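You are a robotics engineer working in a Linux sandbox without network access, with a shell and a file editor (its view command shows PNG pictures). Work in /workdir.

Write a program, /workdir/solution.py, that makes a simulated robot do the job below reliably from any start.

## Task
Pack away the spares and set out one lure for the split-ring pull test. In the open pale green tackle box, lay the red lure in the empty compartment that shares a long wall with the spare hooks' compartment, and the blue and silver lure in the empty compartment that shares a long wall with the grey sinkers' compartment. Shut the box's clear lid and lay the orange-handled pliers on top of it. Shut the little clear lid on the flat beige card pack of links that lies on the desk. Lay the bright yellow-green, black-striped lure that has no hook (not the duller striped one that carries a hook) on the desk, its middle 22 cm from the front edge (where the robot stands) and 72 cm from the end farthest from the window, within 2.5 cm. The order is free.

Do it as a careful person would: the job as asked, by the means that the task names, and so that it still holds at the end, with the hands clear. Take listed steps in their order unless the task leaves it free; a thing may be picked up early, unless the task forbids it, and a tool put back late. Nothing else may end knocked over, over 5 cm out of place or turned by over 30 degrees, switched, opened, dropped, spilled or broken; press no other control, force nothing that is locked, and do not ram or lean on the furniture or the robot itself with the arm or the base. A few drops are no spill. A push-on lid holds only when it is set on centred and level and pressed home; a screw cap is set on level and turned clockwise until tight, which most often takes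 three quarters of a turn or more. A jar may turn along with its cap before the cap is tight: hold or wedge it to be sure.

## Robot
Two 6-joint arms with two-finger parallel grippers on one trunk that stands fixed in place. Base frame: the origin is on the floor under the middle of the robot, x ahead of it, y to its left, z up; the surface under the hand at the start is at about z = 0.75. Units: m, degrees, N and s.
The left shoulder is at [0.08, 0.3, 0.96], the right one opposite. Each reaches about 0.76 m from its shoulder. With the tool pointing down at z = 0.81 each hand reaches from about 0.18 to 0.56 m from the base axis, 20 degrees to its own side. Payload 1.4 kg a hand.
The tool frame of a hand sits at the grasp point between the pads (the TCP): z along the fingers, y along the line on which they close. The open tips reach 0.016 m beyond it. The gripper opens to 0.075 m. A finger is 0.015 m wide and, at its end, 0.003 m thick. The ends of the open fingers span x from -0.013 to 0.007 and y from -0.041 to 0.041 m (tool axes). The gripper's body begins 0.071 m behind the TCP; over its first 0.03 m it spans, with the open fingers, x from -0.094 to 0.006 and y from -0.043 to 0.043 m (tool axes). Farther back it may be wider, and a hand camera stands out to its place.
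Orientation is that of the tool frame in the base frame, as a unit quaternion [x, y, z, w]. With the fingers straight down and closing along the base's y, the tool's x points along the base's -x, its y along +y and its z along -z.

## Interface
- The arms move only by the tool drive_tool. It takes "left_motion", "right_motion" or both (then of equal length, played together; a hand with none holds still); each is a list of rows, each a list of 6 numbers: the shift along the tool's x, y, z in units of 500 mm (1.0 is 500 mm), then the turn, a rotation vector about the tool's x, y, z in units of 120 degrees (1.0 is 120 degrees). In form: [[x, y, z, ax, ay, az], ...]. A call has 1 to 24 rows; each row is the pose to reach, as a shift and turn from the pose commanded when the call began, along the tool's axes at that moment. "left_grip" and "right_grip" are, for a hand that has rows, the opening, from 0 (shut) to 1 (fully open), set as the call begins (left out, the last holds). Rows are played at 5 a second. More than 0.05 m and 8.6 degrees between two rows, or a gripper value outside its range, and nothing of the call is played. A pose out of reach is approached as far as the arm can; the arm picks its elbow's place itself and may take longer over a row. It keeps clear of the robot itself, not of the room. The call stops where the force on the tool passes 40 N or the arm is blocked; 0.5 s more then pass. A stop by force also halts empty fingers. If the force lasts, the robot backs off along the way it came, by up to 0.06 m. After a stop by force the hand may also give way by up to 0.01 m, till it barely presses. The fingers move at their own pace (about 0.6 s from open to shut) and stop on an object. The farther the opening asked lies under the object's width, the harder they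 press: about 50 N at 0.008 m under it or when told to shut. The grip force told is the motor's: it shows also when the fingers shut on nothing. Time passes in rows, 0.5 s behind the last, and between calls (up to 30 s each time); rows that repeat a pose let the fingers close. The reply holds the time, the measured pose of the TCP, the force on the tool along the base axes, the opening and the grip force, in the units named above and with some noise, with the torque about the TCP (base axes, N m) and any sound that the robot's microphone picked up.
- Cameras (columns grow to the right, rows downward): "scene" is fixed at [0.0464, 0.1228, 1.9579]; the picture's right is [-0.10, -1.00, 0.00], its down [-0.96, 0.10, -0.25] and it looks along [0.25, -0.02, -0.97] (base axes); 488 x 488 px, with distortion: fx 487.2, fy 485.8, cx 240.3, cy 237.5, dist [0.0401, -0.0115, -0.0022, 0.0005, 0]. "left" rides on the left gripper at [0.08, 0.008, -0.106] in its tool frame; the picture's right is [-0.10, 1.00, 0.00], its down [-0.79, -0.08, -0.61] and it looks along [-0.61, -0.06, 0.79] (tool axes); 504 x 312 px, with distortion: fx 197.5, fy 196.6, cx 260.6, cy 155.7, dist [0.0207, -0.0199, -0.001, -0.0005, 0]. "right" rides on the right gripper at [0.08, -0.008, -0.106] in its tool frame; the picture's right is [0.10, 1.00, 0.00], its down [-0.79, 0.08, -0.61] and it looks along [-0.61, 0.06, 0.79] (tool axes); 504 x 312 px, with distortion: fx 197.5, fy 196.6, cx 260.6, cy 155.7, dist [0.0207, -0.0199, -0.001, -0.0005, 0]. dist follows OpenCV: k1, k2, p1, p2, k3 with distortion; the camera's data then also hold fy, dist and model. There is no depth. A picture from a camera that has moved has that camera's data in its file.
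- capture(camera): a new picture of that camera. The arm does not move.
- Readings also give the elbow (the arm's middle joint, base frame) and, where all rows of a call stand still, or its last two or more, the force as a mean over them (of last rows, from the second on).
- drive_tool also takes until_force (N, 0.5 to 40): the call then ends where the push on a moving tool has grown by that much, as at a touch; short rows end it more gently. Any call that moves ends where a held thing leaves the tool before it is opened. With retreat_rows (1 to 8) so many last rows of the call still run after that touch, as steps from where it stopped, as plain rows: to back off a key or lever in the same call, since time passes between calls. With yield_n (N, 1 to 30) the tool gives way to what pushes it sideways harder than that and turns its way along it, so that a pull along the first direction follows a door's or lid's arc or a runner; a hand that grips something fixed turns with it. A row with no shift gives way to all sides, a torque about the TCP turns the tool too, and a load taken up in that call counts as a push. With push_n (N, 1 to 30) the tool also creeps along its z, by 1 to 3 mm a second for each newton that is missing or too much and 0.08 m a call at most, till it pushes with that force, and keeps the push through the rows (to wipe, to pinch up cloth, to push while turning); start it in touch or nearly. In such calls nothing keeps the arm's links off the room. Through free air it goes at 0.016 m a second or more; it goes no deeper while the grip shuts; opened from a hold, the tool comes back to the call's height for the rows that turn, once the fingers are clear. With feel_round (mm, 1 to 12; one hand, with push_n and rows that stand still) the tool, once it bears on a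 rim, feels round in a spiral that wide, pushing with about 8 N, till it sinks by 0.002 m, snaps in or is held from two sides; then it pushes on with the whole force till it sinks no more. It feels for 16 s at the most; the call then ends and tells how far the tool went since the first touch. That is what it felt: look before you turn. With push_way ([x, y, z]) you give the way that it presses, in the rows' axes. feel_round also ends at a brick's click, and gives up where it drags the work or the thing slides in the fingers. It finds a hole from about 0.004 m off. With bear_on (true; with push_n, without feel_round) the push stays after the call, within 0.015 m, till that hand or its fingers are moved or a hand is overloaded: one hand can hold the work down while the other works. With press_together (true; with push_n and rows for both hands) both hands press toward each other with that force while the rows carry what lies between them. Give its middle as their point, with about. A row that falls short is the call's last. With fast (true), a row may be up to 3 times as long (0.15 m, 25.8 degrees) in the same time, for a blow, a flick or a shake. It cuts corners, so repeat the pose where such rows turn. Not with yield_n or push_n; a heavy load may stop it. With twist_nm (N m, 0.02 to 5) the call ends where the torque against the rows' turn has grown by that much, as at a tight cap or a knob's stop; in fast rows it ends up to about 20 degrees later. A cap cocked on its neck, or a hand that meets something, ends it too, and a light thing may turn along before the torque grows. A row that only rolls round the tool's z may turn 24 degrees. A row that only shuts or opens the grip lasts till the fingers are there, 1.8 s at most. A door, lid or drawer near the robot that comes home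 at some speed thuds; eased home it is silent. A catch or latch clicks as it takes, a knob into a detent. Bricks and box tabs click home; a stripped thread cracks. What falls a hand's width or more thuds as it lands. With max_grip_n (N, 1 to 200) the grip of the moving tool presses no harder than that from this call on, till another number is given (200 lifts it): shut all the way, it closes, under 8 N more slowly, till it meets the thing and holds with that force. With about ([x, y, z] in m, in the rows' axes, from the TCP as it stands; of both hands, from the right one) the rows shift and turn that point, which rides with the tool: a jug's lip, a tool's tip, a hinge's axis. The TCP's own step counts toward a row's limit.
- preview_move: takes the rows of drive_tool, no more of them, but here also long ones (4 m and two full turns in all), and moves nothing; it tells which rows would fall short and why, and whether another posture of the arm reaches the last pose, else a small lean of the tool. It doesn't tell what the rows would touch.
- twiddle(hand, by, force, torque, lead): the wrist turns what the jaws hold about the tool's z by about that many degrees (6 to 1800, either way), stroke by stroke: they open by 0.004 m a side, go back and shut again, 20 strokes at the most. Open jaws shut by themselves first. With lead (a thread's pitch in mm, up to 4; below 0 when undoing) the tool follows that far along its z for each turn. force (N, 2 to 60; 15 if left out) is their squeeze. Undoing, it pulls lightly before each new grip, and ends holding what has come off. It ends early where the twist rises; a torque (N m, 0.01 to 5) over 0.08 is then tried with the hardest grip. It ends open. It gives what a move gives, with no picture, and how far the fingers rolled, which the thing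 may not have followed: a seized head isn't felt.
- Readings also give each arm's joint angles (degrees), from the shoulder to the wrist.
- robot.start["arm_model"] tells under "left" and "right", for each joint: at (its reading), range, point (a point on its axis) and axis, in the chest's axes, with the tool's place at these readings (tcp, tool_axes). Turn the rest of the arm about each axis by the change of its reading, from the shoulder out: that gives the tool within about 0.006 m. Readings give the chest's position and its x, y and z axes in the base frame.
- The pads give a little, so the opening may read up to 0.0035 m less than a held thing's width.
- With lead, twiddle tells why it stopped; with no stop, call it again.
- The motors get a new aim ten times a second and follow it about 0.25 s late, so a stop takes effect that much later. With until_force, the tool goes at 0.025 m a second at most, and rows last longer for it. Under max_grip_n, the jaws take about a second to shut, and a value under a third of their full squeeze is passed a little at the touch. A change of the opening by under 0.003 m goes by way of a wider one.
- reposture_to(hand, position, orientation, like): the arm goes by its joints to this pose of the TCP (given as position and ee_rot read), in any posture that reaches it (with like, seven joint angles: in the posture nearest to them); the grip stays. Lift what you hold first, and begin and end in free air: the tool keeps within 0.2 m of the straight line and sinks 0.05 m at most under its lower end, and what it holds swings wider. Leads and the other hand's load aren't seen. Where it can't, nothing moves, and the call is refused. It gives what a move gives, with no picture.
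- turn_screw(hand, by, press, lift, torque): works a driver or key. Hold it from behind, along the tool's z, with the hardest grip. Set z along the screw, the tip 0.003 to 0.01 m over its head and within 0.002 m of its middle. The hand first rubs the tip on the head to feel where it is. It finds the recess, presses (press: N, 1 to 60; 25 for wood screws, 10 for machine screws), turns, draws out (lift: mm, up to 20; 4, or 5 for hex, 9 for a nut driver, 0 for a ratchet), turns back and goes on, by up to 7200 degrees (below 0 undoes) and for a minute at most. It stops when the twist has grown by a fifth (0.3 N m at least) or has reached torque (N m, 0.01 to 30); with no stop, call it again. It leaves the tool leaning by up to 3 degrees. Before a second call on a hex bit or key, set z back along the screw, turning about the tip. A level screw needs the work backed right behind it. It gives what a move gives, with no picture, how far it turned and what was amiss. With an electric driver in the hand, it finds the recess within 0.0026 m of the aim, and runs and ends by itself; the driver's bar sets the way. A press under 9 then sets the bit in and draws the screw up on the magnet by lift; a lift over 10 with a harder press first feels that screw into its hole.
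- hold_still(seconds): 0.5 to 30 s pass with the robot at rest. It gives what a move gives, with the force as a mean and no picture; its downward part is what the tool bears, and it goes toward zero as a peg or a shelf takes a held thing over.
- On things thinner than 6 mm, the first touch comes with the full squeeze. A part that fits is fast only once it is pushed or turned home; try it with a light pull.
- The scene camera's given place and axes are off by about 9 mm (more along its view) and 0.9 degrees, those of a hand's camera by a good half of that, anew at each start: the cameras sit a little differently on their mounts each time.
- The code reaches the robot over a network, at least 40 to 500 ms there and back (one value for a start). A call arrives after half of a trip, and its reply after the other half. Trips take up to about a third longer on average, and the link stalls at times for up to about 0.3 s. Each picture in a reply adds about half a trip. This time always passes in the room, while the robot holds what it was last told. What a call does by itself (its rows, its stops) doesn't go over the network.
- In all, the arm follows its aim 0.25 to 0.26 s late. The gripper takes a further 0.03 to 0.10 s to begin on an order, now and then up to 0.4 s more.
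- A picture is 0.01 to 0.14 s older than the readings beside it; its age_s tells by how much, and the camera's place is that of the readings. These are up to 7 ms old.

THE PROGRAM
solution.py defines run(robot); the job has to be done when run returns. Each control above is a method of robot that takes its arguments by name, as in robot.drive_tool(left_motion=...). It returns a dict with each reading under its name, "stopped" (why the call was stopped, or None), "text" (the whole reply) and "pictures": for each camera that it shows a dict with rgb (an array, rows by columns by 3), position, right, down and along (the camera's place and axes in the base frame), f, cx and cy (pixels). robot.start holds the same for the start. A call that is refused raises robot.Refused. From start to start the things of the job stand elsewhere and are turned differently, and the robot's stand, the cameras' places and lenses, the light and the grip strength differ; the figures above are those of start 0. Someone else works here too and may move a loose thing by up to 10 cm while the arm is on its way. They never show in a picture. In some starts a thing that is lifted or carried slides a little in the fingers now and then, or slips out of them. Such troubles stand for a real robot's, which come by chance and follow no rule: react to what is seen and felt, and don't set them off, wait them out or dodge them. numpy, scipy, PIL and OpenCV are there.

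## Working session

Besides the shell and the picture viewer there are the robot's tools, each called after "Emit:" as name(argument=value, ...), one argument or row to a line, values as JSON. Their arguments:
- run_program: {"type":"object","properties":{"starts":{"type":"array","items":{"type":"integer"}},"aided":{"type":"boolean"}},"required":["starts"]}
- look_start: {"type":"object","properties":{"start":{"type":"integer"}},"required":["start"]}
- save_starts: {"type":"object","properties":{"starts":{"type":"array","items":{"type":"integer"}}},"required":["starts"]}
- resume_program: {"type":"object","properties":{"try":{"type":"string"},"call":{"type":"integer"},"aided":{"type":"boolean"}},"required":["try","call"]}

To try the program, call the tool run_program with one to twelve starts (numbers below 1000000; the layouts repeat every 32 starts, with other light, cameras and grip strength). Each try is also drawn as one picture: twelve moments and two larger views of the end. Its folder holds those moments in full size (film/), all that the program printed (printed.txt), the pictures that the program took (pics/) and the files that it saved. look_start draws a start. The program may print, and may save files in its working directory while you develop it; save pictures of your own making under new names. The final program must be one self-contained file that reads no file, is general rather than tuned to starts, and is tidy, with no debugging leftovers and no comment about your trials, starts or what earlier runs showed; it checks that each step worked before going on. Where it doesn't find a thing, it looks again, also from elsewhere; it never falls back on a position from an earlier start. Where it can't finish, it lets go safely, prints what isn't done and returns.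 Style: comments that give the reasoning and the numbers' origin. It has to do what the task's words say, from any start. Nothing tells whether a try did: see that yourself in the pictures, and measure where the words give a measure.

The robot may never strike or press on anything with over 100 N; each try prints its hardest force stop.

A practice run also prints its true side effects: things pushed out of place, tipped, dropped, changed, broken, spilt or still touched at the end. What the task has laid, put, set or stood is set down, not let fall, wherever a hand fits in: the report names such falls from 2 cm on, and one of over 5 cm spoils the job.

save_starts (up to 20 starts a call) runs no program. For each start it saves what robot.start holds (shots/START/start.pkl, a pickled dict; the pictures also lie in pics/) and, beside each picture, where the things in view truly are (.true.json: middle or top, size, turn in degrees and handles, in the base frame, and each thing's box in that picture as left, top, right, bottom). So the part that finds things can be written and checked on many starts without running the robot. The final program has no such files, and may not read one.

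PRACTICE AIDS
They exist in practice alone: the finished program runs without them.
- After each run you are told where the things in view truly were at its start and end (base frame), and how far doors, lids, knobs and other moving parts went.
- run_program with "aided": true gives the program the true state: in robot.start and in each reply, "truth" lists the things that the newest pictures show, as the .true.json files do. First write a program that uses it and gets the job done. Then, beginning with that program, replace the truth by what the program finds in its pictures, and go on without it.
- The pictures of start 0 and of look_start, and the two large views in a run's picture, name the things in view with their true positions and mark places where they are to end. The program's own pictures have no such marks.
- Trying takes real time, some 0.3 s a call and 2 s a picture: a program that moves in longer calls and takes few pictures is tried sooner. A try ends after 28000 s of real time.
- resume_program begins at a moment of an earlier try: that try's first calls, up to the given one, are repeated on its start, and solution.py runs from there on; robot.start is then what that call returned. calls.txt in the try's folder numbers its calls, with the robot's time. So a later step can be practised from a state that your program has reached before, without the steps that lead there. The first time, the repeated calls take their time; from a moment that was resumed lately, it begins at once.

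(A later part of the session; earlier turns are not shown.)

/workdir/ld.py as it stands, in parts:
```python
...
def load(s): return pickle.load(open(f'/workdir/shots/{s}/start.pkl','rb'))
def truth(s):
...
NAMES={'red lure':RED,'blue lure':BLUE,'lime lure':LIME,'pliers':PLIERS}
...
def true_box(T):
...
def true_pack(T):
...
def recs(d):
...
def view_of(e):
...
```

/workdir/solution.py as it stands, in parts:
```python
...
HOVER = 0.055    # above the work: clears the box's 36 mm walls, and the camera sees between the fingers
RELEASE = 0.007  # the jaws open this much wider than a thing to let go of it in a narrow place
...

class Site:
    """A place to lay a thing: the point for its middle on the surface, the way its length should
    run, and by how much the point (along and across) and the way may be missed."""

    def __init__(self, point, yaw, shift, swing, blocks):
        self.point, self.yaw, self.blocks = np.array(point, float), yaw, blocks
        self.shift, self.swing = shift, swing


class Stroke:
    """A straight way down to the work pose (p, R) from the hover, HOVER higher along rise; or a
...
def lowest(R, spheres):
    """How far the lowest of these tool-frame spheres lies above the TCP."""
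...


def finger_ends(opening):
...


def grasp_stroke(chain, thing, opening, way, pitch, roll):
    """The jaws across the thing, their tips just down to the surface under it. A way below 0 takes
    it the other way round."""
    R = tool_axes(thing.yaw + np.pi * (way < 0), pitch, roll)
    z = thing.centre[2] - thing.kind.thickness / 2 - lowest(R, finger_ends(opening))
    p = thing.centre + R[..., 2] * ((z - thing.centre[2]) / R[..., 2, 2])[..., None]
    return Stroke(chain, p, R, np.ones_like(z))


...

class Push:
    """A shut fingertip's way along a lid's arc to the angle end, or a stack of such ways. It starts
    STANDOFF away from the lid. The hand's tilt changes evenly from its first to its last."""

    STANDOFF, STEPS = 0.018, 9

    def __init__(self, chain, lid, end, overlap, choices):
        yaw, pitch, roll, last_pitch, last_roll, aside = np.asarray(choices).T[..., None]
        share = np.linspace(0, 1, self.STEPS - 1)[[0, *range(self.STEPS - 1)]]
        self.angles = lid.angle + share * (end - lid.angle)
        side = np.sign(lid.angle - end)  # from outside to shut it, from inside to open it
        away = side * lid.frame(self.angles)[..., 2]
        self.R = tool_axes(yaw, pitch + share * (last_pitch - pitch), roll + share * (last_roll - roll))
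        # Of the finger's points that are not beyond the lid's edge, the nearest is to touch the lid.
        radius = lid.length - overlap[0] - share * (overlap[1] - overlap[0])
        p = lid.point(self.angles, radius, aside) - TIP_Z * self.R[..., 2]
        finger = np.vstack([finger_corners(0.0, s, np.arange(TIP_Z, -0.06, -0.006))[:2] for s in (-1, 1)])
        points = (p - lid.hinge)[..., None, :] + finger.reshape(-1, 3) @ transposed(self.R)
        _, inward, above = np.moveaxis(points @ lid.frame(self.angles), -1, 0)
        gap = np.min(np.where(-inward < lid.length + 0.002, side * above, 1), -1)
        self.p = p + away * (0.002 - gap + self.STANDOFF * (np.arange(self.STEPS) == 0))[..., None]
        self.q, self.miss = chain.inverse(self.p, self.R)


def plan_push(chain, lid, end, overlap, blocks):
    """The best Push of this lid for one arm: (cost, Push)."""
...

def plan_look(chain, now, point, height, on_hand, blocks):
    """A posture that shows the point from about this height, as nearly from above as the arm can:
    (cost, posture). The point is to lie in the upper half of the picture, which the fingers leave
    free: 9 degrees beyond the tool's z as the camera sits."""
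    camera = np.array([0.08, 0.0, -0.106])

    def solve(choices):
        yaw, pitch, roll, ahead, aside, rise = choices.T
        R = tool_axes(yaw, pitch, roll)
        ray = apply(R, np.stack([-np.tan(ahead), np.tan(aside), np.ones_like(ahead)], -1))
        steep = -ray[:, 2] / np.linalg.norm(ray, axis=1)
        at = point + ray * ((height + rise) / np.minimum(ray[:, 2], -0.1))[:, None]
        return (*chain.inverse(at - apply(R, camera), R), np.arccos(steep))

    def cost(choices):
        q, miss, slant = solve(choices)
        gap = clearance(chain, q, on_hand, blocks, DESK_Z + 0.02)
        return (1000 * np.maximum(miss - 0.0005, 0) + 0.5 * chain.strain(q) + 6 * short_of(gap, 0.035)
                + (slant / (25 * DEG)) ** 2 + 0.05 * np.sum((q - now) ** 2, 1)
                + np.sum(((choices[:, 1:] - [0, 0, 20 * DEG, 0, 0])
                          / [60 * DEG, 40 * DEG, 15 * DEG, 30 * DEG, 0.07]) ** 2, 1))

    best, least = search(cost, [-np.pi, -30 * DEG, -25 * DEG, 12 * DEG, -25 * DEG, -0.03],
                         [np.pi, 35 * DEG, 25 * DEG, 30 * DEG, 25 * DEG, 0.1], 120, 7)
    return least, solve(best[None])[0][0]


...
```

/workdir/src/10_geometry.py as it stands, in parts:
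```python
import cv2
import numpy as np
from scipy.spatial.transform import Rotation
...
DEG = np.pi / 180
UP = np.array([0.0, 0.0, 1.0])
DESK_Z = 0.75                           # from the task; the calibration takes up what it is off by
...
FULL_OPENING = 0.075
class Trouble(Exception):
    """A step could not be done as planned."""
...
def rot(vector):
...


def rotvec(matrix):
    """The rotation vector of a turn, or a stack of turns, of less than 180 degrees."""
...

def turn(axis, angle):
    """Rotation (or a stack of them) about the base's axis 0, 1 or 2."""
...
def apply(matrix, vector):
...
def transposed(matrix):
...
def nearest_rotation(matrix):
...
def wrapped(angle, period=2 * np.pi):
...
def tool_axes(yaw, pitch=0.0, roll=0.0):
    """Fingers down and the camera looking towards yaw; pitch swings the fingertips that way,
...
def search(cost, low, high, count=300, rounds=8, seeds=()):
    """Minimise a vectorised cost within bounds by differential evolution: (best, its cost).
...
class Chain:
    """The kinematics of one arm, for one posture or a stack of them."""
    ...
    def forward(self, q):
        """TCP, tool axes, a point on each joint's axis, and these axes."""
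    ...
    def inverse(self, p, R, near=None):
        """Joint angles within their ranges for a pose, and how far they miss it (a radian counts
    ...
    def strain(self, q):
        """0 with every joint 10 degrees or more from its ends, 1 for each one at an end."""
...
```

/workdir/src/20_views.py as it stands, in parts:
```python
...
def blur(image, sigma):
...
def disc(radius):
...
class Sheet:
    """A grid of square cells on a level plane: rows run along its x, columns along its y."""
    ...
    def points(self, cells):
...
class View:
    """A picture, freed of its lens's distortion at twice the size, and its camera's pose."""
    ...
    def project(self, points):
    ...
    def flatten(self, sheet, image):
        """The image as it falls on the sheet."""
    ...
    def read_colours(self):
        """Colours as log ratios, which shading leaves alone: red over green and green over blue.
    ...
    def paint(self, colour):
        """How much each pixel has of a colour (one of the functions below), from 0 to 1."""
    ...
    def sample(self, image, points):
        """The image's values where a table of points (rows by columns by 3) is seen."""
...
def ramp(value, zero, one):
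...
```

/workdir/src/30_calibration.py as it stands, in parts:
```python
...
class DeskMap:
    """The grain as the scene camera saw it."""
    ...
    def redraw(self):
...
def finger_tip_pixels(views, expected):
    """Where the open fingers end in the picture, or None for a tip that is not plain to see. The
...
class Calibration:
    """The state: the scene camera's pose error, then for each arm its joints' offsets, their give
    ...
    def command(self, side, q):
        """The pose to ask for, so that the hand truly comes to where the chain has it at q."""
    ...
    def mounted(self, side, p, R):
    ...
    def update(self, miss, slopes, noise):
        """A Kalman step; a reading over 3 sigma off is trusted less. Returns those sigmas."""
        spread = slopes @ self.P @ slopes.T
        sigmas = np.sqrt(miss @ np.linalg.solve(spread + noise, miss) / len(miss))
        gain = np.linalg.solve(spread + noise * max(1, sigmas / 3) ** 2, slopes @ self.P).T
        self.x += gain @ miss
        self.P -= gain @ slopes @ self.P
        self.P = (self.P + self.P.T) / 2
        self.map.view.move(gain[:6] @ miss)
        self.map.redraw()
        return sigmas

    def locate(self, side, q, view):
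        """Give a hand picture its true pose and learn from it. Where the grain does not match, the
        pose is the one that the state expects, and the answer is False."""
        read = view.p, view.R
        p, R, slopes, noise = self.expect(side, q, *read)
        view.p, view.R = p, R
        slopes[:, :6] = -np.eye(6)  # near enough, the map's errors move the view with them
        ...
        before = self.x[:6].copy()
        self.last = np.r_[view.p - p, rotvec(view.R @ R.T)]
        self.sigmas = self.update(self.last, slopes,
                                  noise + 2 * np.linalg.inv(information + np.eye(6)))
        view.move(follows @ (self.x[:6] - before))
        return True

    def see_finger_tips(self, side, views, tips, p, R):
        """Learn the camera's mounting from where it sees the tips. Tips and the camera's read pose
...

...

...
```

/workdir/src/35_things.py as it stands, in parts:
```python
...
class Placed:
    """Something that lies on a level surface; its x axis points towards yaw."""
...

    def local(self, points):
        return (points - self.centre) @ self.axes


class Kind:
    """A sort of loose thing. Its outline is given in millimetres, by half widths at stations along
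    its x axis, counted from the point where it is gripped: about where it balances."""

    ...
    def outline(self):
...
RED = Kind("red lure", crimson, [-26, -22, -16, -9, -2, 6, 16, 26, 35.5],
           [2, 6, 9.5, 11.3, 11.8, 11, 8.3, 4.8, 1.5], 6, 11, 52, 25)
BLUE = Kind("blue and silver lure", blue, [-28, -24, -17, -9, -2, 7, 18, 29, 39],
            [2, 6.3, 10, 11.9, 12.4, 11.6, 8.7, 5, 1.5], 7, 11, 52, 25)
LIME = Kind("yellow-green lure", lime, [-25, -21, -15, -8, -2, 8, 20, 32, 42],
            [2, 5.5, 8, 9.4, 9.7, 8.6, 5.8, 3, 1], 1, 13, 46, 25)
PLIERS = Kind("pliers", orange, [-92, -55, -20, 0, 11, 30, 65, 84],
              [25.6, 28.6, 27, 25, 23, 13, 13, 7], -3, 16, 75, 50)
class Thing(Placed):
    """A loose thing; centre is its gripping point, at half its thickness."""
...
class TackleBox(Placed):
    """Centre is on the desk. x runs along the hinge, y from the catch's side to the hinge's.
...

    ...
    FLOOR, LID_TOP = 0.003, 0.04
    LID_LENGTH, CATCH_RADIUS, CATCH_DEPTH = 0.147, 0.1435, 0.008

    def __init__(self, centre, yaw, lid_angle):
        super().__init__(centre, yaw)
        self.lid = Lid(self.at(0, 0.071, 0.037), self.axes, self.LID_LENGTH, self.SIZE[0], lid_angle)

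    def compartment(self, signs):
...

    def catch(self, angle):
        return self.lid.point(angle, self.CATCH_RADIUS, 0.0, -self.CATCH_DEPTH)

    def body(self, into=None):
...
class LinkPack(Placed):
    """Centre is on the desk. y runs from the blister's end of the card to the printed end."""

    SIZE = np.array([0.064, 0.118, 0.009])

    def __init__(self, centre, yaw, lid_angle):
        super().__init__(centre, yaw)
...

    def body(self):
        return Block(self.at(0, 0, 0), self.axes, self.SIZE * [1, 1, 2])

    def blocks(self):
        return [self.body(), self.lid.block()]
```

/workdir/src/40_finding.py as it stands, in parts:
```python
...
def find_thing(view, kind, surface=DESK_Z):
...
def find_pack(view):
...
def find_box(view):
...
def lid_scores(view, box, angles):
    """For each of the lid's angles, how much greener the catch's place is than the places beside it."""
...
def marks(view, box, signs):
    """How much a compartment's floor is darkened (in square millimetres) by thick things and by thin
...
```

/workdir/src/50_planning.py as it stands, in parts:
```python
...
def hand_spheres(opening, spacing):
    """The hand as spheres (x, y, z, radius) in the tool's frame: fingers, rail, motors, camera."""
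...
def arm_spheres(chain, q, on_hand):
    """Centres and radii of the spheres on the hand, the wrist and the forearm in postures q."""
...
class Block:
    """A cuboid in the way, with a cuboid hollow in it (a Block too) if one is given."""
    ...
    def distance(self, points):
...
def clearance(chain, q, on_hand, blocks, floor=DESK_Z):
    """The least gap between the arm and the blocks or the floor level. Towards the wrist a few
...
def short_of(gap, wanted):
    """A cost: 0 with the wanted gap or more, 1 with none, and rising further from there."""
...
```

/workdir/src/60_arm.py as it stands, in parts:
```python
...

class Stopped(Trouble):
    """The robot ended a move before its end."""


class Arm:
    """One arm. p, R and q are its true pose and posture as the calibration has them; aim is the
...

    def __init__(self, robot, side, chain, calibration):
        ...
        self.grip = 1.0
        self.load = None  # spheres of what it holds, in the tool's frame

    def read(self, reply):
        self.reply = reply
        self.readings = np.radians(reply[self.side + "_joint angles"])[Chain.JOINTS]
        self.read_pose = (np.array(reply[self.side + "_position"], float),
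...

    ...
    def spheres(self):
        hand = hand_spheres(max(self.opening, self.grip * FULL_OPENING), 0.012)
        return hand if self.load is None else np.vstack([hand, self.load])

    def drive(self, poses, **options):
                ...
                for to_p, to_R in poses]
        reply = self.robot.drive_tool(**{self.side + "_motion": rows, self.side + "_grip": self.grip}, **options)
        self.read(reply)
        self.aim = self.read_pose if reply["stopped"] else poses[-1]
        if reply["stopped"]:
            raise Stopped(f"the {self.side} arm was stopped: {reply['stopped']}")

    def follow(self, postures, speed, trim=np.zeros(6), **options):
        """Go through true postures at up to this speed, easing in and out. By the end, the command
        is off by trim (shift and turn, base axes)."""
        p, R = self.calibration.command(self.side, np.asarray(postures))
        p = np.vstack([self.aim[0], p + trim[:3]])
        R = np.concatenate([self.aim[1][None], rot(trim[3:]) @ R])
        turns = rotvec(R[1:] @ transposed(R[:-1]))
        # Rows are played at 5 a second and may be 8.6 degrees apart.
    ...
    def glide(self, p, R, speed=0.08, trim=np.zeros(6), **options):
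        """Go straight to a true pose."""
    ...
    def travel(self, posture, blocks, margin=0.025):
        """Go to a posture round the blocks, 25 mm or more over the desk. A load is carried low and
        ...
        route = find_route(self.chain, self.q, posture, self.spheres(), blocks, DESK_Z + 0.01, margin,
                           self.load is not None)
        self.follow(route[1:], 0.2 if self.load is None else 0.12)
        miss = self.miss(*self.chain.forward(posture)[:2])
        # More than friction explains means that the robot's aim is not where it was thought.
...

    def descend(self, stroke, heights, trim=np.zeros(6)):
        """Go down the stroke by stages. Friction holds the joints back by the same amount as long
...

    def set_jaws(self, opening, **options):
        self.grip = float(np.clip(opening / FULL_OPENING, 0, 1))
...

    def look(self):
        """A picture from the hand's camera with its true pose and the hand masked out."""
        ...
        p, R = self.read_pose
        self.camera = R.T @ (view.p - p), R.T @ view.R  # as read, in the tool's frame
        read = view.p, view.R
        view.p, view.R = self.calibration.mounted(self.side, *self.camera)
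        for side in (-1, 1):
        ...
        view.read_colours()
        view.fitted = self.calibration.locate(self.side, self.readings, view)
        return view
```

View /workdir/v/a.png

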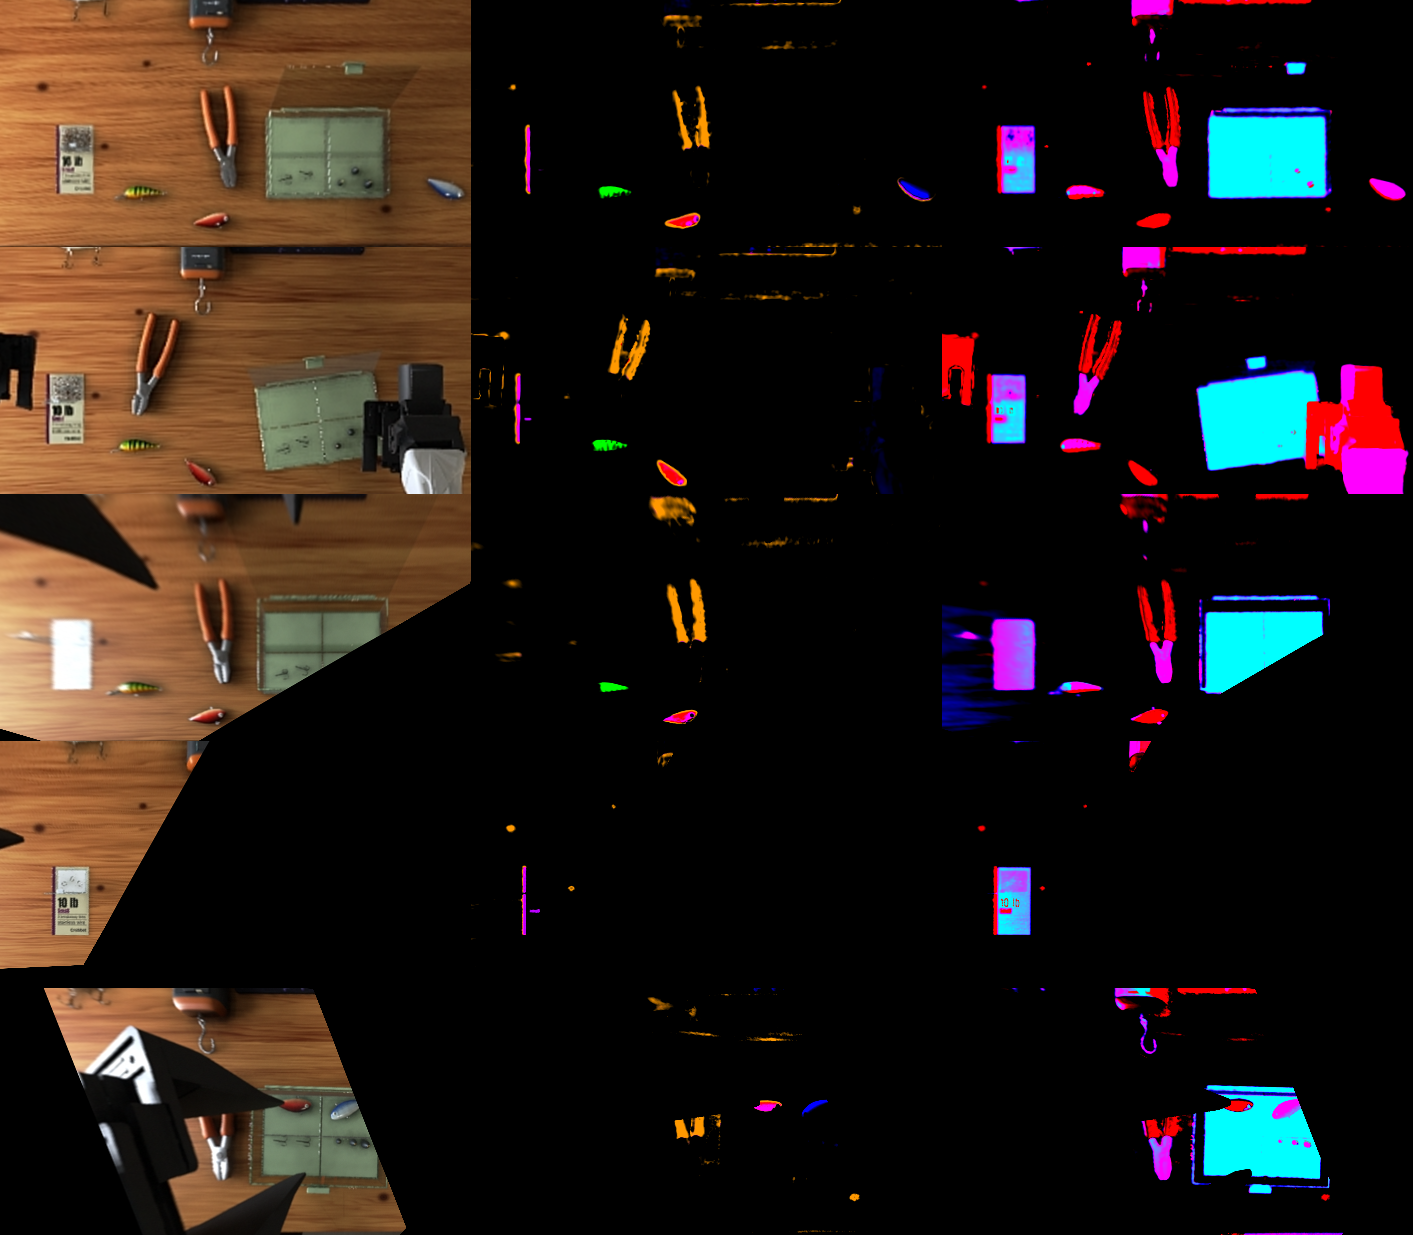

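```bash
cd /workdir && python - <<'E'
p='src/55_grasps.py'; s=open(p).read()
i=s.index('def grasp_stroke('); j=s.index('class Push:')
s=s[:i]+'''def grasp_stroke(chain, thing, opening, way, pitch, roll, aside):
    """The jaws across the thing, their tips just down to the surface under it. A way below 0 takes
    it the other way round."""
    R = tool_axes(thing.yaw + np.pi * (way < 0), pitch, roll)
    z = thing.centre[2] - thing.kind.thickness / 2 - lowest(R, finger_ends(opening))
    p = thing.at(0, aside) + R[..., 2] * ((z - thing.centre[2]) / R[..., 2, 2])[..., None]
    return Stroke(chain, p, R, np.ones_like(z))


class Hold:
    """A thing in a hand at (p, R), or a stack of such: its centre and axes in the tool's frame once
    the jaws have centred it, and their opening."""

    def __init__(self, thing, p, R, opening):
        self.kind, self.opening = thing.kind, opening
        self.centre = apply(transposed(R), thing.centre - p) * [1, 0, 1]
        along = apply(transposed(R), thing.axes[:, 0]) * [1, 0, 1]
        along /= np.linalg.norm(along, axis=-1, keepdims=True)
        across = np.sign(along[..., :1]) * [0, -1.0, 0]
        self.axes = np.stack([along, across, np.cross(along, across)], -1)

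    def spheres(self):
        own = self.kind.spheres()
        moved = self.centre[..., None, :] + own[:, :3] @ transposed(self.axes)
        return np.concatenate([moved, np.broadcast_to(own[:, 3:], moved.shape[:-1] + (1,))], -1)


def laying_stroke(chain, hold, site, way, swing, pitch, roll, along, across, slant):
    """The held thing over the site, so low that it or a fingertip touches."""
    R = tool_axes(site.yaw + swing + np.pi * (way < 0), pitch, roll)
    middle = apply(R, hold.centre + hold.kind.middle * hold.axes[..., 0])
    p = site.at(along, across) - middle
    p[..., 2] = site.centre[2] - np.minimum(lowest(R, hold.spheres()), lowest(R, finger_ends(hold.opening)))
    return Stroke(chain, p, R, slant)


# The costs below are scaled alike: under 1 is easy, 4 means no room to spare, and each millimetre
# out of reach adds 1.
EASY, DOABLE, HOPELESS = 1.0, 3.5, 8.0


def grasp_cost(stroke, opening, blocks, pitch, roll):
    # A roll leaves one fingertip higher than the other on a thing only 11 mm thick.
    return (stroke.reach_cost + 4 * short_of(stroke.gap(hand_spheres(opening, 0.008), blocks), 0.008)
            + 0.3 * (pitch / (25 * DEG)) ** 2 + 0.5 * (roll / (7 * DEG)) ** 2)


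def laying_cost(stroke, hold, site, swing, pitch, roll, along, across):
    gap = stroke.gap(hand_spheres(hold.opening + RELEASE, 0.005), site.blocks)
    spheres = hold.spheres()
    for height in (0.0, 0.02):
        centres = (stroke.p + height * stroke.rise)[..., None, :] + spheres[..., :3] @ transposed(stroke.R)
        for block in site.blocks:
            gap = np.minimum(gap, np.min(block.distance(centres) - spheres[..., 3], -1))
    # What is let go at a slope drops by that slope times half its length or width.
    slopes = np.abs(stroke.R @ hold.axes)[..., 2, :]
    drop = slopes[..., 0] * hold.kind.length / 2 + slopes[..., 1] * hold.kind.width / 2
    return (stroke.reach_cost + 4 * short_of(gap, 0.007) + 0.5 * (drop / 0.006) ** 2
            + 0.2 * (pitch / (25 * DEG)) ** 2 + 0.2 * (swing / site.swing) ** 2
            + 0.1 * ((along / site.shift[0]) ** 2 + (across / site.shift[1]) ** 2))


PITCH_RANGE = -20 * DEG, 30 * DEG  # beyond these the camera or the gripper's body nears the desk


def laying_bounds(site):
    high = np.array([1, site.swing, PITCH_RANGE[1], 25 * DEG, *site.shift, 1])
    return np.r_[-high[:2], PITCH_RANGE[0], -high[3:6], 0], high


def plan_grasp(chain, thing, blocks, site):
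    """The grasp that serves best both for taking the thing and for laying it on the site with the
    same arm: (cost, grasp_stroke's last five arguments). Where room is short, the jaws open just
    wide enough to pass a lure's eyelets, and may come down a little aside."""
    kind = thing.kind

    def plan(opening, aside):
        def cost(choices):
            grasp, laying = choices.T[:4], choices.T[4:]
            stroke = grasp_stroke(chain, thing, opening, *grasp)
            hold = Hold(thing, stroke.p, stroke.R, kind.width)
            return (grasp_cost(stroke, opening, blocks, *grasp[1:3]) + 0.3 * (grasp[3] / 0.004) ** 2
                    + laying_cost(laying_stroke(chain, hold, site, *laying), hold, site, *laying[1:6]))

        low, high = laying_bounds(site)
        best, least = search(cost, [-1, PITCH_RANGE[0], -10 * DEG, -aside, *low],
                             [1, PITCH_RANGE[1], 10 * DEG, aside, *high], 150, 10)
        return least, (opening, *best[:4])

    wide = plan(kind.opening, 0.0)
    around = thing.at(0, np.array([-0.5, 0.5]) * kind.opening)
    if wide[0] < EASY or min(block.distance(around).min() for block in blocks) > 0.015:
        return wide
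    cost, grasp = plan(kind.width + 0.014, 0.004)
    return min(wide, (cost + 0.7, grasp))


def plan_laying(chain, hold, site):
    """How to lay the held thing on the site: (cost, laying_stroke's last seven arguments)."""
    def cost(choices):
        return laying_cost(laying_stroke(chain, hold, site, *choices.T), hold, site, *choices.T[1:6])

    return search(cost, *laying_bounds(site), 150, 12)[::-1]


'''+s[j:]
s=s.replace('''class Site:
    """A place to lay a thing: the point for its middle on the surface, the way its length should
    run, and by how much the point (along and across) and the way may be missed."""

    def __init__(self, point, yaw, shift, swing, blocks):
        self.point, self.yaw, self.blocks = np.array(point, float), yaw, blocks
        self.shift, self.swing = shift, swing
''','''class Site(Placed):
    """A place to lay a thing: the point for its middle on the surface, the way its length should
    run, and by how much the point (along and across) and the way may be missed."""

    def __init__(self, point, yaw, shift, swing, blocks):
        super().__init__(point, yaw)
        self.shift, self.swing, self.blocks = shift, swing, blocks
''')
i=s.index('def plan_look(')
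s=s[:i]+'''def plan_look(chain, now, points, height, on_hand, blocks, tried):
    """A posture that shows the points from about this height, as nearly from above as the arm can
    and not from the camera places tried before: (cost, posture)."""
    camera = np.array([0.08, 0.0, -0.106])  # in the tool's frame, from the task
    middle = points.mean(0)

    def solve(choices):
        yaw, pitch, roll, ahead, aside, rise = choices.T
        R = tool_axes(yaw, pitch, roll)
        ray = apply(R, np.stack([-np.tan(ahead), np.tan(aside), np.ones_like(ahead)], -1))
        at = middle + ray * ((height + rise) / np.minimum(ray[:, 2], -0.1))[:, None]
        return (*chain.inverse(at - apply(R, camera), R), at, R)

    def cost(choices):
        q, miss, at, R = solve(choices)
        # The picture starts at the tool's z and spans 50 degrees a side; the fingers fill its
        # middle from 30 degrees on.
        x, y, z = np.moveaxis((points - at[:, None]) @ R, -1, 0)
        ahead, aside = np.arctan2(-x, z), np.abs(np.arctan2(y, np.hypot(x, z)))
        hidden = np.max([5 * DEG - ahead, aside - 42 * DEG,
                         ahead - 28 * DEG - 1.5 * np.maximum(aside - 22 * DEG, 0), 0 * ahead], 0)
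        slant = np.arctan2(np.hypot(*(at - middle).T[:2]), at[:, 2] - middle[2])
        repeats = sum(3 * short_of(np.linalg.norm(at - place, axis=1), 0.12) for place in tried)
        gap = clearance(chain, q, on_hand, blocks, DESK_Z + 0.02)
        return (1000 * np.maximum(miss - 0.0005, 0) + 0.5 * chain.strain(q) + 6 * short_of(gap, 0.035)
                + hidden.mean(1) / (3 * DEG) + (slant / (25 * DEG)) ** 2 + repeats
                + 0.03 * np.sum((q - now) ** 2, 1)
                + np.sum((choices[:, [1, 2, 5]] / [60 * DEG, 40 * DEG, 0.08]) ** 2, 1))

    best, least = search(cost, [-np.pi, -30 * DEG, -25 * DEG, 10 * DEG, -30 * DEG, -0.03],
                         [np.pi, 35 * DEG, 25 * DEG, 30 * DEG, 30 * DEG, 0.1], 120, 8)
    return least, solve(best[None])[0][0]


'''
open(p,'w').write(s)

p='src/60_arm.py'; s=open(p).read()
s=s.replace('''class Stopped(Trouble):
    """The robot ended a move before its end."""


''','')
s=s.replace("        self.load = None  # spheres of what it holds, in the tool's frame\n","        self.hold = None\n        self.sounds = 0  # how many of its calls brought a click or a thud\n")
s=s.replace("        self.reply = reply\n","")
s=s.replace("return hand if self.load is None else np.vstack([hand, self.load])","return hand if self.hold is None else np.vstack([hand, self.hold.spheres()])")
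s=s.replace('''        reply = self.robot.drive_tool(**{self.side + "_motion": rows, self.side + "_grip": self.grip}, **options)
        self.read(reply)
        self.aim = self.read_pose if reply["stopped"] else poses[-1]
        if reply["stopped"]:
            raise Stopped(f"the {self.side} arm was stopped: {reply['stopped']}")
''','''        try:
            reply = self.robot.drive_tool(**{self.side + "_motion": rows, self.side + "_grip": self.grip}, **options)
        except self.robot.Refused as refusal:
            raise Trouble(f"a move of the {self.side} arm was refused: {refusal}")
        self.read(reply)
        self.aim = self.read_pose if reply["stopped"] else poses[-1]
        self.sounds += "click" in reply["text"] or "thud" in reply["text"]
        if self.hold is not None and self.opening < THINNEST:
            name, self.hold = self.hold.kind.name, None
            raise Trouble(f"the {name} slipped out of the fingers")
        if reply["stopped"]:
            raise Trouble(f"the {self.side} arm was stopped: {reply['stopped']}")
''')
s=s.replace('''class Arm:''','''THINNEST = 0.006  # jaws shut closer than this hold nothing: a lure on its edge is 11 mm thick


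class Arm:''')
s=s.replace("self.load is not None","self.hold is not None").replace("if self.load is None else","if self.hold is None else")
i=s.index('    def descend('); j=s.index('    def set_jaws')
s=s[:i]+'''    def descend(self, stroke, heights, trim=None):
        """Go down the stroke by stages. Friction holds the joints back by the same amount as long
        as they keep their way, so what one stage misses by is added to the next one's command.
        That leaves under 4 mm; a hand that stays higher has come down on something."""
        for height in heights:
            p = stroke.p + height * stroke.rise
            self.glide(p, stroke.R, 0.05, np.zeros(6) if trim is None else trim)
            miss = self.miss(p, stroke.R)
            if -miss[2] > (0.013 if trim is None else 0.008):
                raise Trouble(f"the {self.side} hand met something on its way down")
            trim = miss if trim is None else trim + miss
        return trim

'''+s[j:]
s=s.replace('''        view.fitted = self.calibration.locate(self.side, self.readings, view)
''','''        self.calibration.locate(self.side, self.readings, view)
''')
s=s.replace("        self.camera = R.T @ (view.p - p), R.T @ view.R  # as read, in the tool's frame\n","        view.mount = R.T @ (view.p - p), R.T @ view.R  # as read, in the tool's frame\n")
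s=s.replace("self.calibration.mounted(self.side, *self.camera)","self.calibration.mounted(self.side, *view.mount)")
open(p,'w').write(s)

p='src/30_calibration.py'; s=open(p).read()
s=s.replace('''        self.last = np.r_[view.p - p, rotvec(view.R @ R.T)]
        self.sigmas = self.update(self.last, slopes,
                                  noise + 2 * np.linalg.inv(information + np.eye(6)))
''','''        self.update(np.r_[view.p - p, rotvec(view.R @ R.T)], slopes,
                    noise + 2 * np.linalg.inv(information + np.eye(6)))
''')
s=s.replace('''a reading over 3 sigma off is trusted less. Returns those sigmas."""''','''a reading over 3 sigma off is trusted less."""''').replace("        self.map.redraw()\n        return sigmas\n","        self.map.redraw()\n")
i=s.index('    def see_finger_tips')
s=s[:i]+'''    def see_finger_tips(self, side, views, opening):
        """Learn the camera's mounting from where it sees the fingers end, 3 mm short of their tips."""
        tips = np.array([(0.007, sign * (opening / 2 + 0.001), 0.0126) for sign in (-1, 1)])
        p, R = (np.median(part, 0) for part in zip(*(view.mount for view in views)))
        K = views[0].K

        def pixels(points):
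            at, axes = self.mounted(side, p, nearest_rotation(R))
            seen = (points - at) @ axes
            return seen, (seen / seen[:, 2:] @ K.T)[:, :2]

        for tip, found in zip(tips, finger_tip_pixels(views, pixels(tips)[1])):
            if found is not None:
                (seen,), (expected,) = pixels(tip[None])
                by_point = K[:2, :2] @ np.c_[np.eye(2), -seen[:2] / seen[2]] / seen[2]
                slopes = np.zeros((2, len(self.x)))
                slopes[:, self.parts[side][18:24]] = by_point @ np.c_[-np.eye(3), np.cross(np.eye(3), seen)]
                self.update(found - expected, slopes, np.diag([1.0, 2.0]) ** 2)


'''
open(p,'w').write(s)
E
cat > t11.py <<'E'
exec(open('ld.py').read())
R=recs('runs/008_start0'); G=np.array([0.0115,0.002,0])
for e in R:
    if e['call'] not in (5,18,22,24,40,43,45,53,60,62,64,72,79,81,107,111,113,128,130,133,155,157,159,174,176): continue
    v=view_of(e); T={t['name']:t for t in e['truth']}; out='%3d'%e['call']; t0=time.time()
    for n in NAMES:
        if n not in T: continue
        t=T[n]; sc,th=find_thing(v,NAMES[n],t['foot_top_z'][0] if t['centre'][2]>0.79 else 0.75)
        if th: out+=' |%s %.2f %3.0f %3.0f %4.0f'%(n[:4],sc,*(1000*(th.middle()-t['centre']+G)[:2]),(th.yaw/DEG-t['yaw']+180)%360-180)
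    if 'small link pack' in T:
        sc,pk=find_pack(v)
        if pk: out+=' |pack %.2f %3.0f %3.0f'%(sc,*(1000*(pk.centre-T['small link pack']['centre']+G)[:2]))
    if 'tackle box' in T and 'tackle box lid' in T:
        sc,bx=find_box(v); B=true_box(T)
        if bx:
            out+=' |box %.2f %3.0f %3.0f %.1f'%(sc,*(1000*(bx.centre-B.centre+G)[:2]),wrapped(bx.yaw-B.yaw,np.pi)/DEG)
            b=TackleBox(bx.centre,B.yaw+wrapped(bx.yaw-B.yaw,np.pi),0); L=lid_scores(v,b,np.arange(116)*DEG); out+=' lid %.2f %d/%d'%(L.max(),L.argmax(),B.lid.angle/DEG)
            if e['call']<50: out+=str([m and tuple(int(x) for x in m) for m in (marks(v,b,s) for s in ((-1,-1),(1,-1),(-1,1),(1,1)))])
    print(out,'%.1fs'%(time.time()-t0))
E
OMP_NUM_THREADS=1 python t11.py
```

```text
  5 |red  1.00   4  -2   -0 |blue 0.82   6   1   -0 |lime 0.84   6  -4   -6 |plie 0.60   0 -11   -0 |pack 0.91   1  -5 |box 0.83   4   1 0.9 lid 0.86 95/95[(24, 141), (283, 233), (0, 5), (0, 16)] 1.9s
 18 |blue 0.84   5   3   -1 |plie 0.43  75   3  180 |box 0.55  30 -29 -90.0 lid 0.79 84/95[None, None, (1, 20), None] 1.0s
 22 |red  0.99   1   4   -2 |lime 0.89   2  -3   -2 |plie 0.69   0  -3   -2 |box 0.91   5   7 0.1 lid 0.48 94/95[None, None, (0, 0), None] 1.1s
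 24 |red  0.92   0   5   -0 |blue 0.14  -8 120  -24 |plie 0.18 -115  11  150 |box 0.84   0   7 0.5 lid 0.02 49/95[(0, 162), (307, 268), None, None] 1.1s
 40 |blue 0.46 327 255   22 |plie 0.19 -166 -227  -72 |box 0.88   3   3 0.3 lid 0.45 43/115[None, None, None, (0, 0)] 1.0s
 43 |red  1.00   0   4   -2 |plie 0.75   1  -2   -0 |pack 0.30 -174 -233 0.9s
 45 |red  0.99  -0   4   -1 |plie 0.68  -1  -2   -1 |pack 0.29 -174 -236 0.7s
 53 |blue 0.49 324 233 -162 |plie 0.27  19  55  -88 |box 0.80   0   7 0.3 lid 0.13 0/115 0.8s
 60 |red  0.99   1  15   -7 |blue 0.50 324 254 -162 |plie 0.22  19  35  -97 |box 0.76  -0   8 0.3 lid 0.13 0/115 1.1s
 62 |red  0.41   8   6    0 |blue 0.83   1   3    1 |box 0.56   4  -2 -0.6 lid 0.00 0/115 0.8s
 64 |blue 0.80   2   5   -2 |box 0.40  61 -32 -88.5 lid 0.00 0/115 0.5s
 72 |red  0.29   8 -21 -115 |blue 0.85   2   4   -0 |box 0.68   3   1 -2.5 lid 0.11 1/115 0.8s
 79 |red  0.28   9 -17  -85 |blue 0.85   2   5    3 |plie 0.34   2 -521  151 |box 0.71  -1   3 -0.6 lid 0.00 49/107 1.1s
 81 |red  1.02   1   4   -2 |blue 0.96   2   5    5 |plie 0.25 -98 -285   55 |box 0.71   0   1 -2.7 lid 0.02 50/107 1.1s
107 |red  0.88   4  11   -8 |blue 0.83   3   5    2 |plie 0.44  -3  -5   -5 |box 0.72   5   7 0.1 lid 0.96 3/0 1.2s
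111 |red  0.94  10  -3    6 |blue 0.49   5   2  177 |plie 0.79   3  -5   -0 |box 0.72   5   6 0.8 lid 0.00 0/0 1.2s
113 |red  0.97  12  -5    8 |blue 0.46   6   2  179 |plie 0.78   7  -4    0 |box 0.68   5   7 0.9 lid 0.00 0/0 0.8s
128 |red  1.05   4   2    0 |blue 0.55   6  -2  159 |plie 0.82  -5  -1   -0 |box 0.57  -0   1 0.5 lid 0.65 3/0 0.7s
130 |lime 1.00   2   7   -1 |pack 0.95   1   5 0.3s
133 |red  0.31 -35 414 -101 |pack 0.90   1   4 0.3s
155 |red  0.39 -32 409   92 |pack 0.95  -0   5 0.4s
157 |blue 0.48  26 212   13 |lime 1.04   1   4   -2 0.3s
159 |lime 1.04   1   5   -0 0.2s
174 |blue 0.45 198 273   76 |lime 1.06  -2   6    0 0.4s
176 |red  0.89   1   4   -2 |blue 0.35 -261 781  -48 |lime 0.83  -4   3    5 |plie 0.77  -6   4   -0 |box 0.59   1   3 0.9 lid 0.25 52/0 1.2s
```

```bash
cd /workdir && cat > src/40_finding.py <<'E'
# ---------------------------------------------------------------------------------------------
# Finding the things in a picture
# ---------------------------------------------------------------------------------------------

def band(outline, low, high, step, z=0.0):
    """Grid points from low to high inside an outline's edge (below 0: outside it)."""
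    middle, half = (outline.max(0) + outline.min(0)) / 2, np.ptp(outline, axis=0) / 2 - min(low, 0)
    xs, ys = (m + step * (np.arange(-n, n) + 0.5) for m, n in zip(middle, np.ceil(half / step)))
    in_mm = np.float32(1000 * outline)
    return np.array([(x, y, z) for x in xs for y in ys
                     if low <= cv2.pointPolygonTest(in_mm, (1000 * x, 1000 * y), True) / 1000 < high])


def rectangle(x, y):
    return np.array([(x[0], y[0]), (x[1], y[0]), (x[1], y[1]), (x[0], y[1])])


def surest(fits, count):
    return sorted(fits, key=lambda fit: -fit[0])[:count]


class Pattern:
    """How a thing looks: groups (colour, weight, points in its frame). A weight is above 0 where
    the thing has that colour and below 0 where it has not, so that a perfect match scores 1.
    With a signature, a fifth of the first group's points must show that colour too."""

    def __init__(self, *groups, signature=None):
        self.groups = [(colour, weight, np.float32(np.c_[points, np.ones(len(points))].T))
                       for colour, weight, points in groups]
        self.signature = signature

    def score(self, view, centres, axes, thinning=1):
        """The scores of a stack of poses. Points out of sight have no say, up to 40 % of them."""
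        cameras = np.float32(view.K @ view.R.T @ np.dstack([axes, centres - view.p]))

        def share(colour, points):
            u, v, depth = np.moveaxis(cameras @ points[:, ::thinning], 1, 0)
            depth = np.maximum(depth, 1e-3)
            has, seen = (cv2.remap(view.paint(c), u / depth, v / depth, cv2.INTER_LINEAR).mean(1)
                         for c in (colour, anything))
            return has / np.maximum(seen, 0.6)

        total = sum(weight * share(colour, points) for colour, weight, points in self.groups)
        if self.signature:
            total = total * ramp(share(self.signature, self.groups[0][2]), 0.0, 0.2)
        return total

    def fit(self, view, near, reach, swing, thinning=1):
        """The best pose on near's level, within reach and swing of it: (score, Placed)."""
        def cost(changes):
            poses = near.centre + changes * [1, 1, 0], turn(2, near.yaw + changes[:, 2])
            # The small first term decides where the picture leaves the pose open.
            return 0.005 * np.sum((changes / limit) ** 2, 1) - self.score(view, *poses, thinning)

        limit = np.array([reach, reach, swing])
        best, least = search(cost, -limit, limit, 80, 7, [np.zeros(3)])
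        return -least, Placed(near.centre + best * [1, 1, 0], near.yaw + best[2])

    def find(self, view, spots, reach, last=None):
        """The best pose near any of the spots, turned any way, or None. A part of a thing may fit
        in more than one way, so the pose near the last known one has a head start."""
        rough = [self.fit(view, Placed(spot, yaw), reach, 50 * DEG, 3)
                 for spot in spots for yaw in np.arange(4) * 90 * DEG]
        fits = [self.fit(view, pose, reach / 4, 10 * DEG) for _, pose in surest(rough, 3)]
        if last is not None:
            score, pose = self.fit(view, last, 0.008, 4 * DEG)
            fits = [(other - 0.05, elsewhere) for other, elsewhere in fits] + [(score, pose)]
        # The things score 0.6 to 0.95 and the desk's clutter under 0.45.
        return surest(fits + [(0.5, None)], 1)[0][1]


def lure_pattern(kind):
    return Pattern((foreign, 1, band(kind.outline(), 0, 1, 0.002)),
                   (foreign, -1, band(kind.outline(), -0.006, 0, 0.002)), signature=kind.colour)


def pliers_pattern():
    # A handle is 13 mm thick and bows in towards the head.
    x, y = np.array([-0.091, -0.055, -0.02, 0.01]), np.array([0.0195, 0.0215, 0.0195, 0.0155])
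    handle = np.r_[np.c_[x, y + 0.0065], np.c_[x, y - 0.0065][::-1]]
    handles, beside = (np.vstack([band(handle * [1, side], *span, 0.0035) for side in (-1, 1)])
                       for span in ((0, 1), (-0.007, 0)))
    head = rectangle((0.028, 0.082), (-0.011, 0.011))
    return Pattern((orange, 0.65, handles), (orange, -0.65, beside),
                   (steel, 0.35, band(head, 0, 1, 0.003)), (steel, -0.35, band(head, -0.009, -0.002, 0.003)))


def box_pattern():
    # The clear walls hardly show; the opaque floor, 195 by 135 mm, does.
    floor, z = rectangle((-0.0975, 0.0975), (-0.0675, 0.0675)), TackleBox.FLOOR
    return Pattern((green, 0.3, band(floor, 0, 1, 0.015, z)), (green, 0.7, band(floor, 0, 0.008, 0.004, z)),
                   (green, -0.7, band(floor, -0.008, 0, 0.004, z)))


def pack_pattern():
    # The stripe along one long edge tells which end is which.
    card, stripe, both = (rectangle(x, (-0.059, 0.059)) for x in ((-0.032, 0.026), (0.026, 0.032), (-0.032, 0.032)))
    return Pattern((purple, 0.35, band(stripe, 0, 1, 0.003)), (pale, 0.65, band(card, 0, 0.006, 0.003)),
                   (pale, -0.65, band(both, -0.006, 0, 0.003)), signature=purple)


PATTERNS = {RED: lure_pattern(RED), BLUE: lure_pattern(BLUE), LIME: lure_pattern(LIME), PLIERS: pliers_pattern()}
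BOX_PATTERN, PACK_PATTERN = box_pattern(), pack_pattern()


def spots(view, colour, level, size, least):
    """Up to three places in the arms' reach where patches of this size are richest in a colour."""
    sheet = Sheet((0.46, 0.0, level), (0.52, 1.2), 0.002)
    share = blur(view.flatten(sheet, view.paint(colour)), size / 2 / sheet.cell)
    found = []
    while len(found) < 3 and share.max() > least:
        row, column = np.unravel_index(share.argmax(), share.shape)
        found.append(sheet.points([row, column]))
        cv2.circle(share, (int(column), int(row)), int(min(4 * size, 0.08) / sheet.cell), 0, -1)
    return found


def find_thing(view, kind, surface):
    places = spots(view, kind.colour, surface + kind.thickness / 2, 0.03 if kind is PLIERS else 0.008, 0.08)
    pose = PATTERNS[kind].find(view, places, kind.length / 3)
    return pose and Thing(kind, pose.centre, pose.yaw)


def find_pack(view, last=None):
    pose = PACK_PATTERN.find(view, spots(view, purple, DESK_Z, 0.04, 0.02), 0.05, last)
    return pose and LinkPack(pose.centre, pose.yaw, LinkPack.OPEN if last is None else last.lid.angle)


def find_box(view, last=None):
    """The pose of the box's floor, which looks the same either way round."""
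    return BOX_PATTERN.find(view, spots(view, green, DESK_Z, 0.08, 0.4), 0.04, last)


def lid_angle(view, box):
    """The angle at which the green catch shows with nothing green beside it, or None."""
    angles = np.arange(0, TackleBox.LID_STOP + DEG / 2, DEG)
    section = [(0.144, -0.012), (0.144, -0.008), (0.144, -0.004), (0.144, 0.0), (0.147, 0.0)]

    def share(image, asides):
        aside, radius, above = np.array([(a, *point) for a in asides for point in section]).T
        return view.sample(image, box.lid.point(angles[:, None], radius, aside, above)).mean(1)

    other = view.paint(anything) - view.paint(green)
    score = (share(view.paint(green), np.linspace(-0.01, 0.01, 5)) - 1
             + np.minimum(share(other, [-0.028, -0.022]), share(other, [0.022, 0.028])))
    return angles[score > score.max() - 0.05].mean() if score.max() > 0.6 else None


def contents(view, box, signs):
    """What a compartment holds: "sinkers", "hooks" or "nothing"; None if it is not in view. Three
    sinkers darken some 300 square millimetres of the floor with blots wider than 6 mm, two hooks
    some 150 with thinner lines, and shadows 20 at most."""
    sheet = Sheet(box.compartment(signs), TackleBox.COMPARTMENT - 0.008, 0.001, box.yaw)
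    seen = view.flatten(sheet, view.paint(anything))
    if seen.mean() < 0.85:
        return None
    grey = view.flatten(sheet, view.grey)
    thin, any_width = (cv2.morphologyEx(grey, cv2.MORPH_BLACKHAT, disc(radius)) * seen for radius in (3, 10))
    if ramp(any_width - thin, 0.2, 0.4).sum() > 110:
        return "sinkers"
    return "hooks" if ramp(thin, 0.1, 0.3).sum() > 60 else "nothing"


def find_edge(view, start, along, inward, length, reach):
    """A straight edge of the desk, as wood beside something darker, within reach of the line that
    leaves start along along: (a point on it, the way into the desk) or None."""
    steps = np.linspace(0, length, 60)[:, None]

    def lines(choices):
        shift, slant = np.transpose(choices)
        return start + shift[:, None] * inward, apply(turn(2, slant), along), apply(turn(2, slant), inward)

    def cost(choices):
        point, way, into = (part[:, None] for part in lines(choices))
        contrasts = []
        for depth in (0.002, 0.005, 0.012):
            inner, outer = (point + steps * way + side * depth * into for side in (1, -1))
            step = ramp(view.sample(view.grey, inner) - view.sample(view.grey, outer), 0.0, 0.7)
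            contrasts.append(step * view.sample(view.paint(wooden), inner) * view.sample(view.paint(anything), outer))
        return -np.mean(contrasts, (0, 2))

    parallel = np.outer(np.arange(-reach, reach, 0.003), [1, 0])
    best, least = search(cost, [-reach, -4 * DEG], [reach, 4 * DEG], 150, 10, [parallel])
    point, _, into = lines([best])
    return (point[0], into[0]) if least < -0.45 else None  # the grain's streaks reach -0.3


E
python - <<'E'
p='/workdir/src/35_things.py'; s=open(p).read()
s=s.replace("    LID_LENGTH, CATCH_RADIUS, CATCH_DEPTH = 0.147, 0.1435, 0.008\n","""    LID_LENGTH, CATCH_RADIUS, CATCH_DEPTH = 0.147, 0.1435, 0.008
    LID_STOP = 115 * DEG
    COMPARTMENTS = [(-1, -1), (1, -1), (-1, 1), (1, 1)]
""")
s=s.replace('''    def catch(self, angle):''','''    def compartment_at(self, point):
        """The compartment over which a point lies, or None."""
        where = self.local(point)[:2]
        return tuple(np.where(where < 0, -1, 1)) if np.all(np.abs(where) < self.SIZE[:2] / 2) else None

    def corners(self):
        return self.at(*np.transpose(np.multiply(self.COMPARTMENTS, self.SIZE[:2] / 2)))

    def is_shut(self):
        return self.lid.angle < 10 * DEG

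    def catch(self, angle):''')
s=s.replace('''    SIZE = np.array([0.064, 0.118, 0.009])
''','''    SIZE = np.array([0.064, 0.118, 0.009])
    OPEN = 115 * DEG  # the clear lid hardly shows; it stands about upright, and is sought from here
''')
s=s.replace('''        return Block(self.at(0, 0, 0), self.axes, self.SIZE * [1, 1, 2])

    def blocks(self):
        return [self.body(), self.lid.block()]''','''        return Block(self.at(0, 0, 0), self.axes, self.SIZE * [1, 1, 2])

    def corners(self):
        return self.at(*np.transpose(rectangle((-1, 1), (-1, 1)) * self.SIZE[:2] / 2))

    def blocks(self):
        return [self.body(), self.lid.block(), self.lid.block(min(self.lid.angle, 90 * DEG))]''')
s=s.replace('''    def local(self, points):
        return (points - self.centre) @ self.axes
''','''    def local(self, points):
        return (points - self.centre) @ self.axes

    def lies_as(self, other, shift, swing):
        return (np.linalg.norm(self.centre - other.centre) < shift
                and abs(wrapped(self.yaw - other.yaw)) < swing)
''')
open(p,'w').write(s)

p='/workdir/src/60_arm.py'; s=open(p).read()
i=s.index("        miss = self.miss(*self.chain.forward(posture)[:2])"); j=s.index("    def descend(")
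s=s[:i]+'''        self.way_back = None
        miss = self.miss(*self.chain.forward(posture)[:2])
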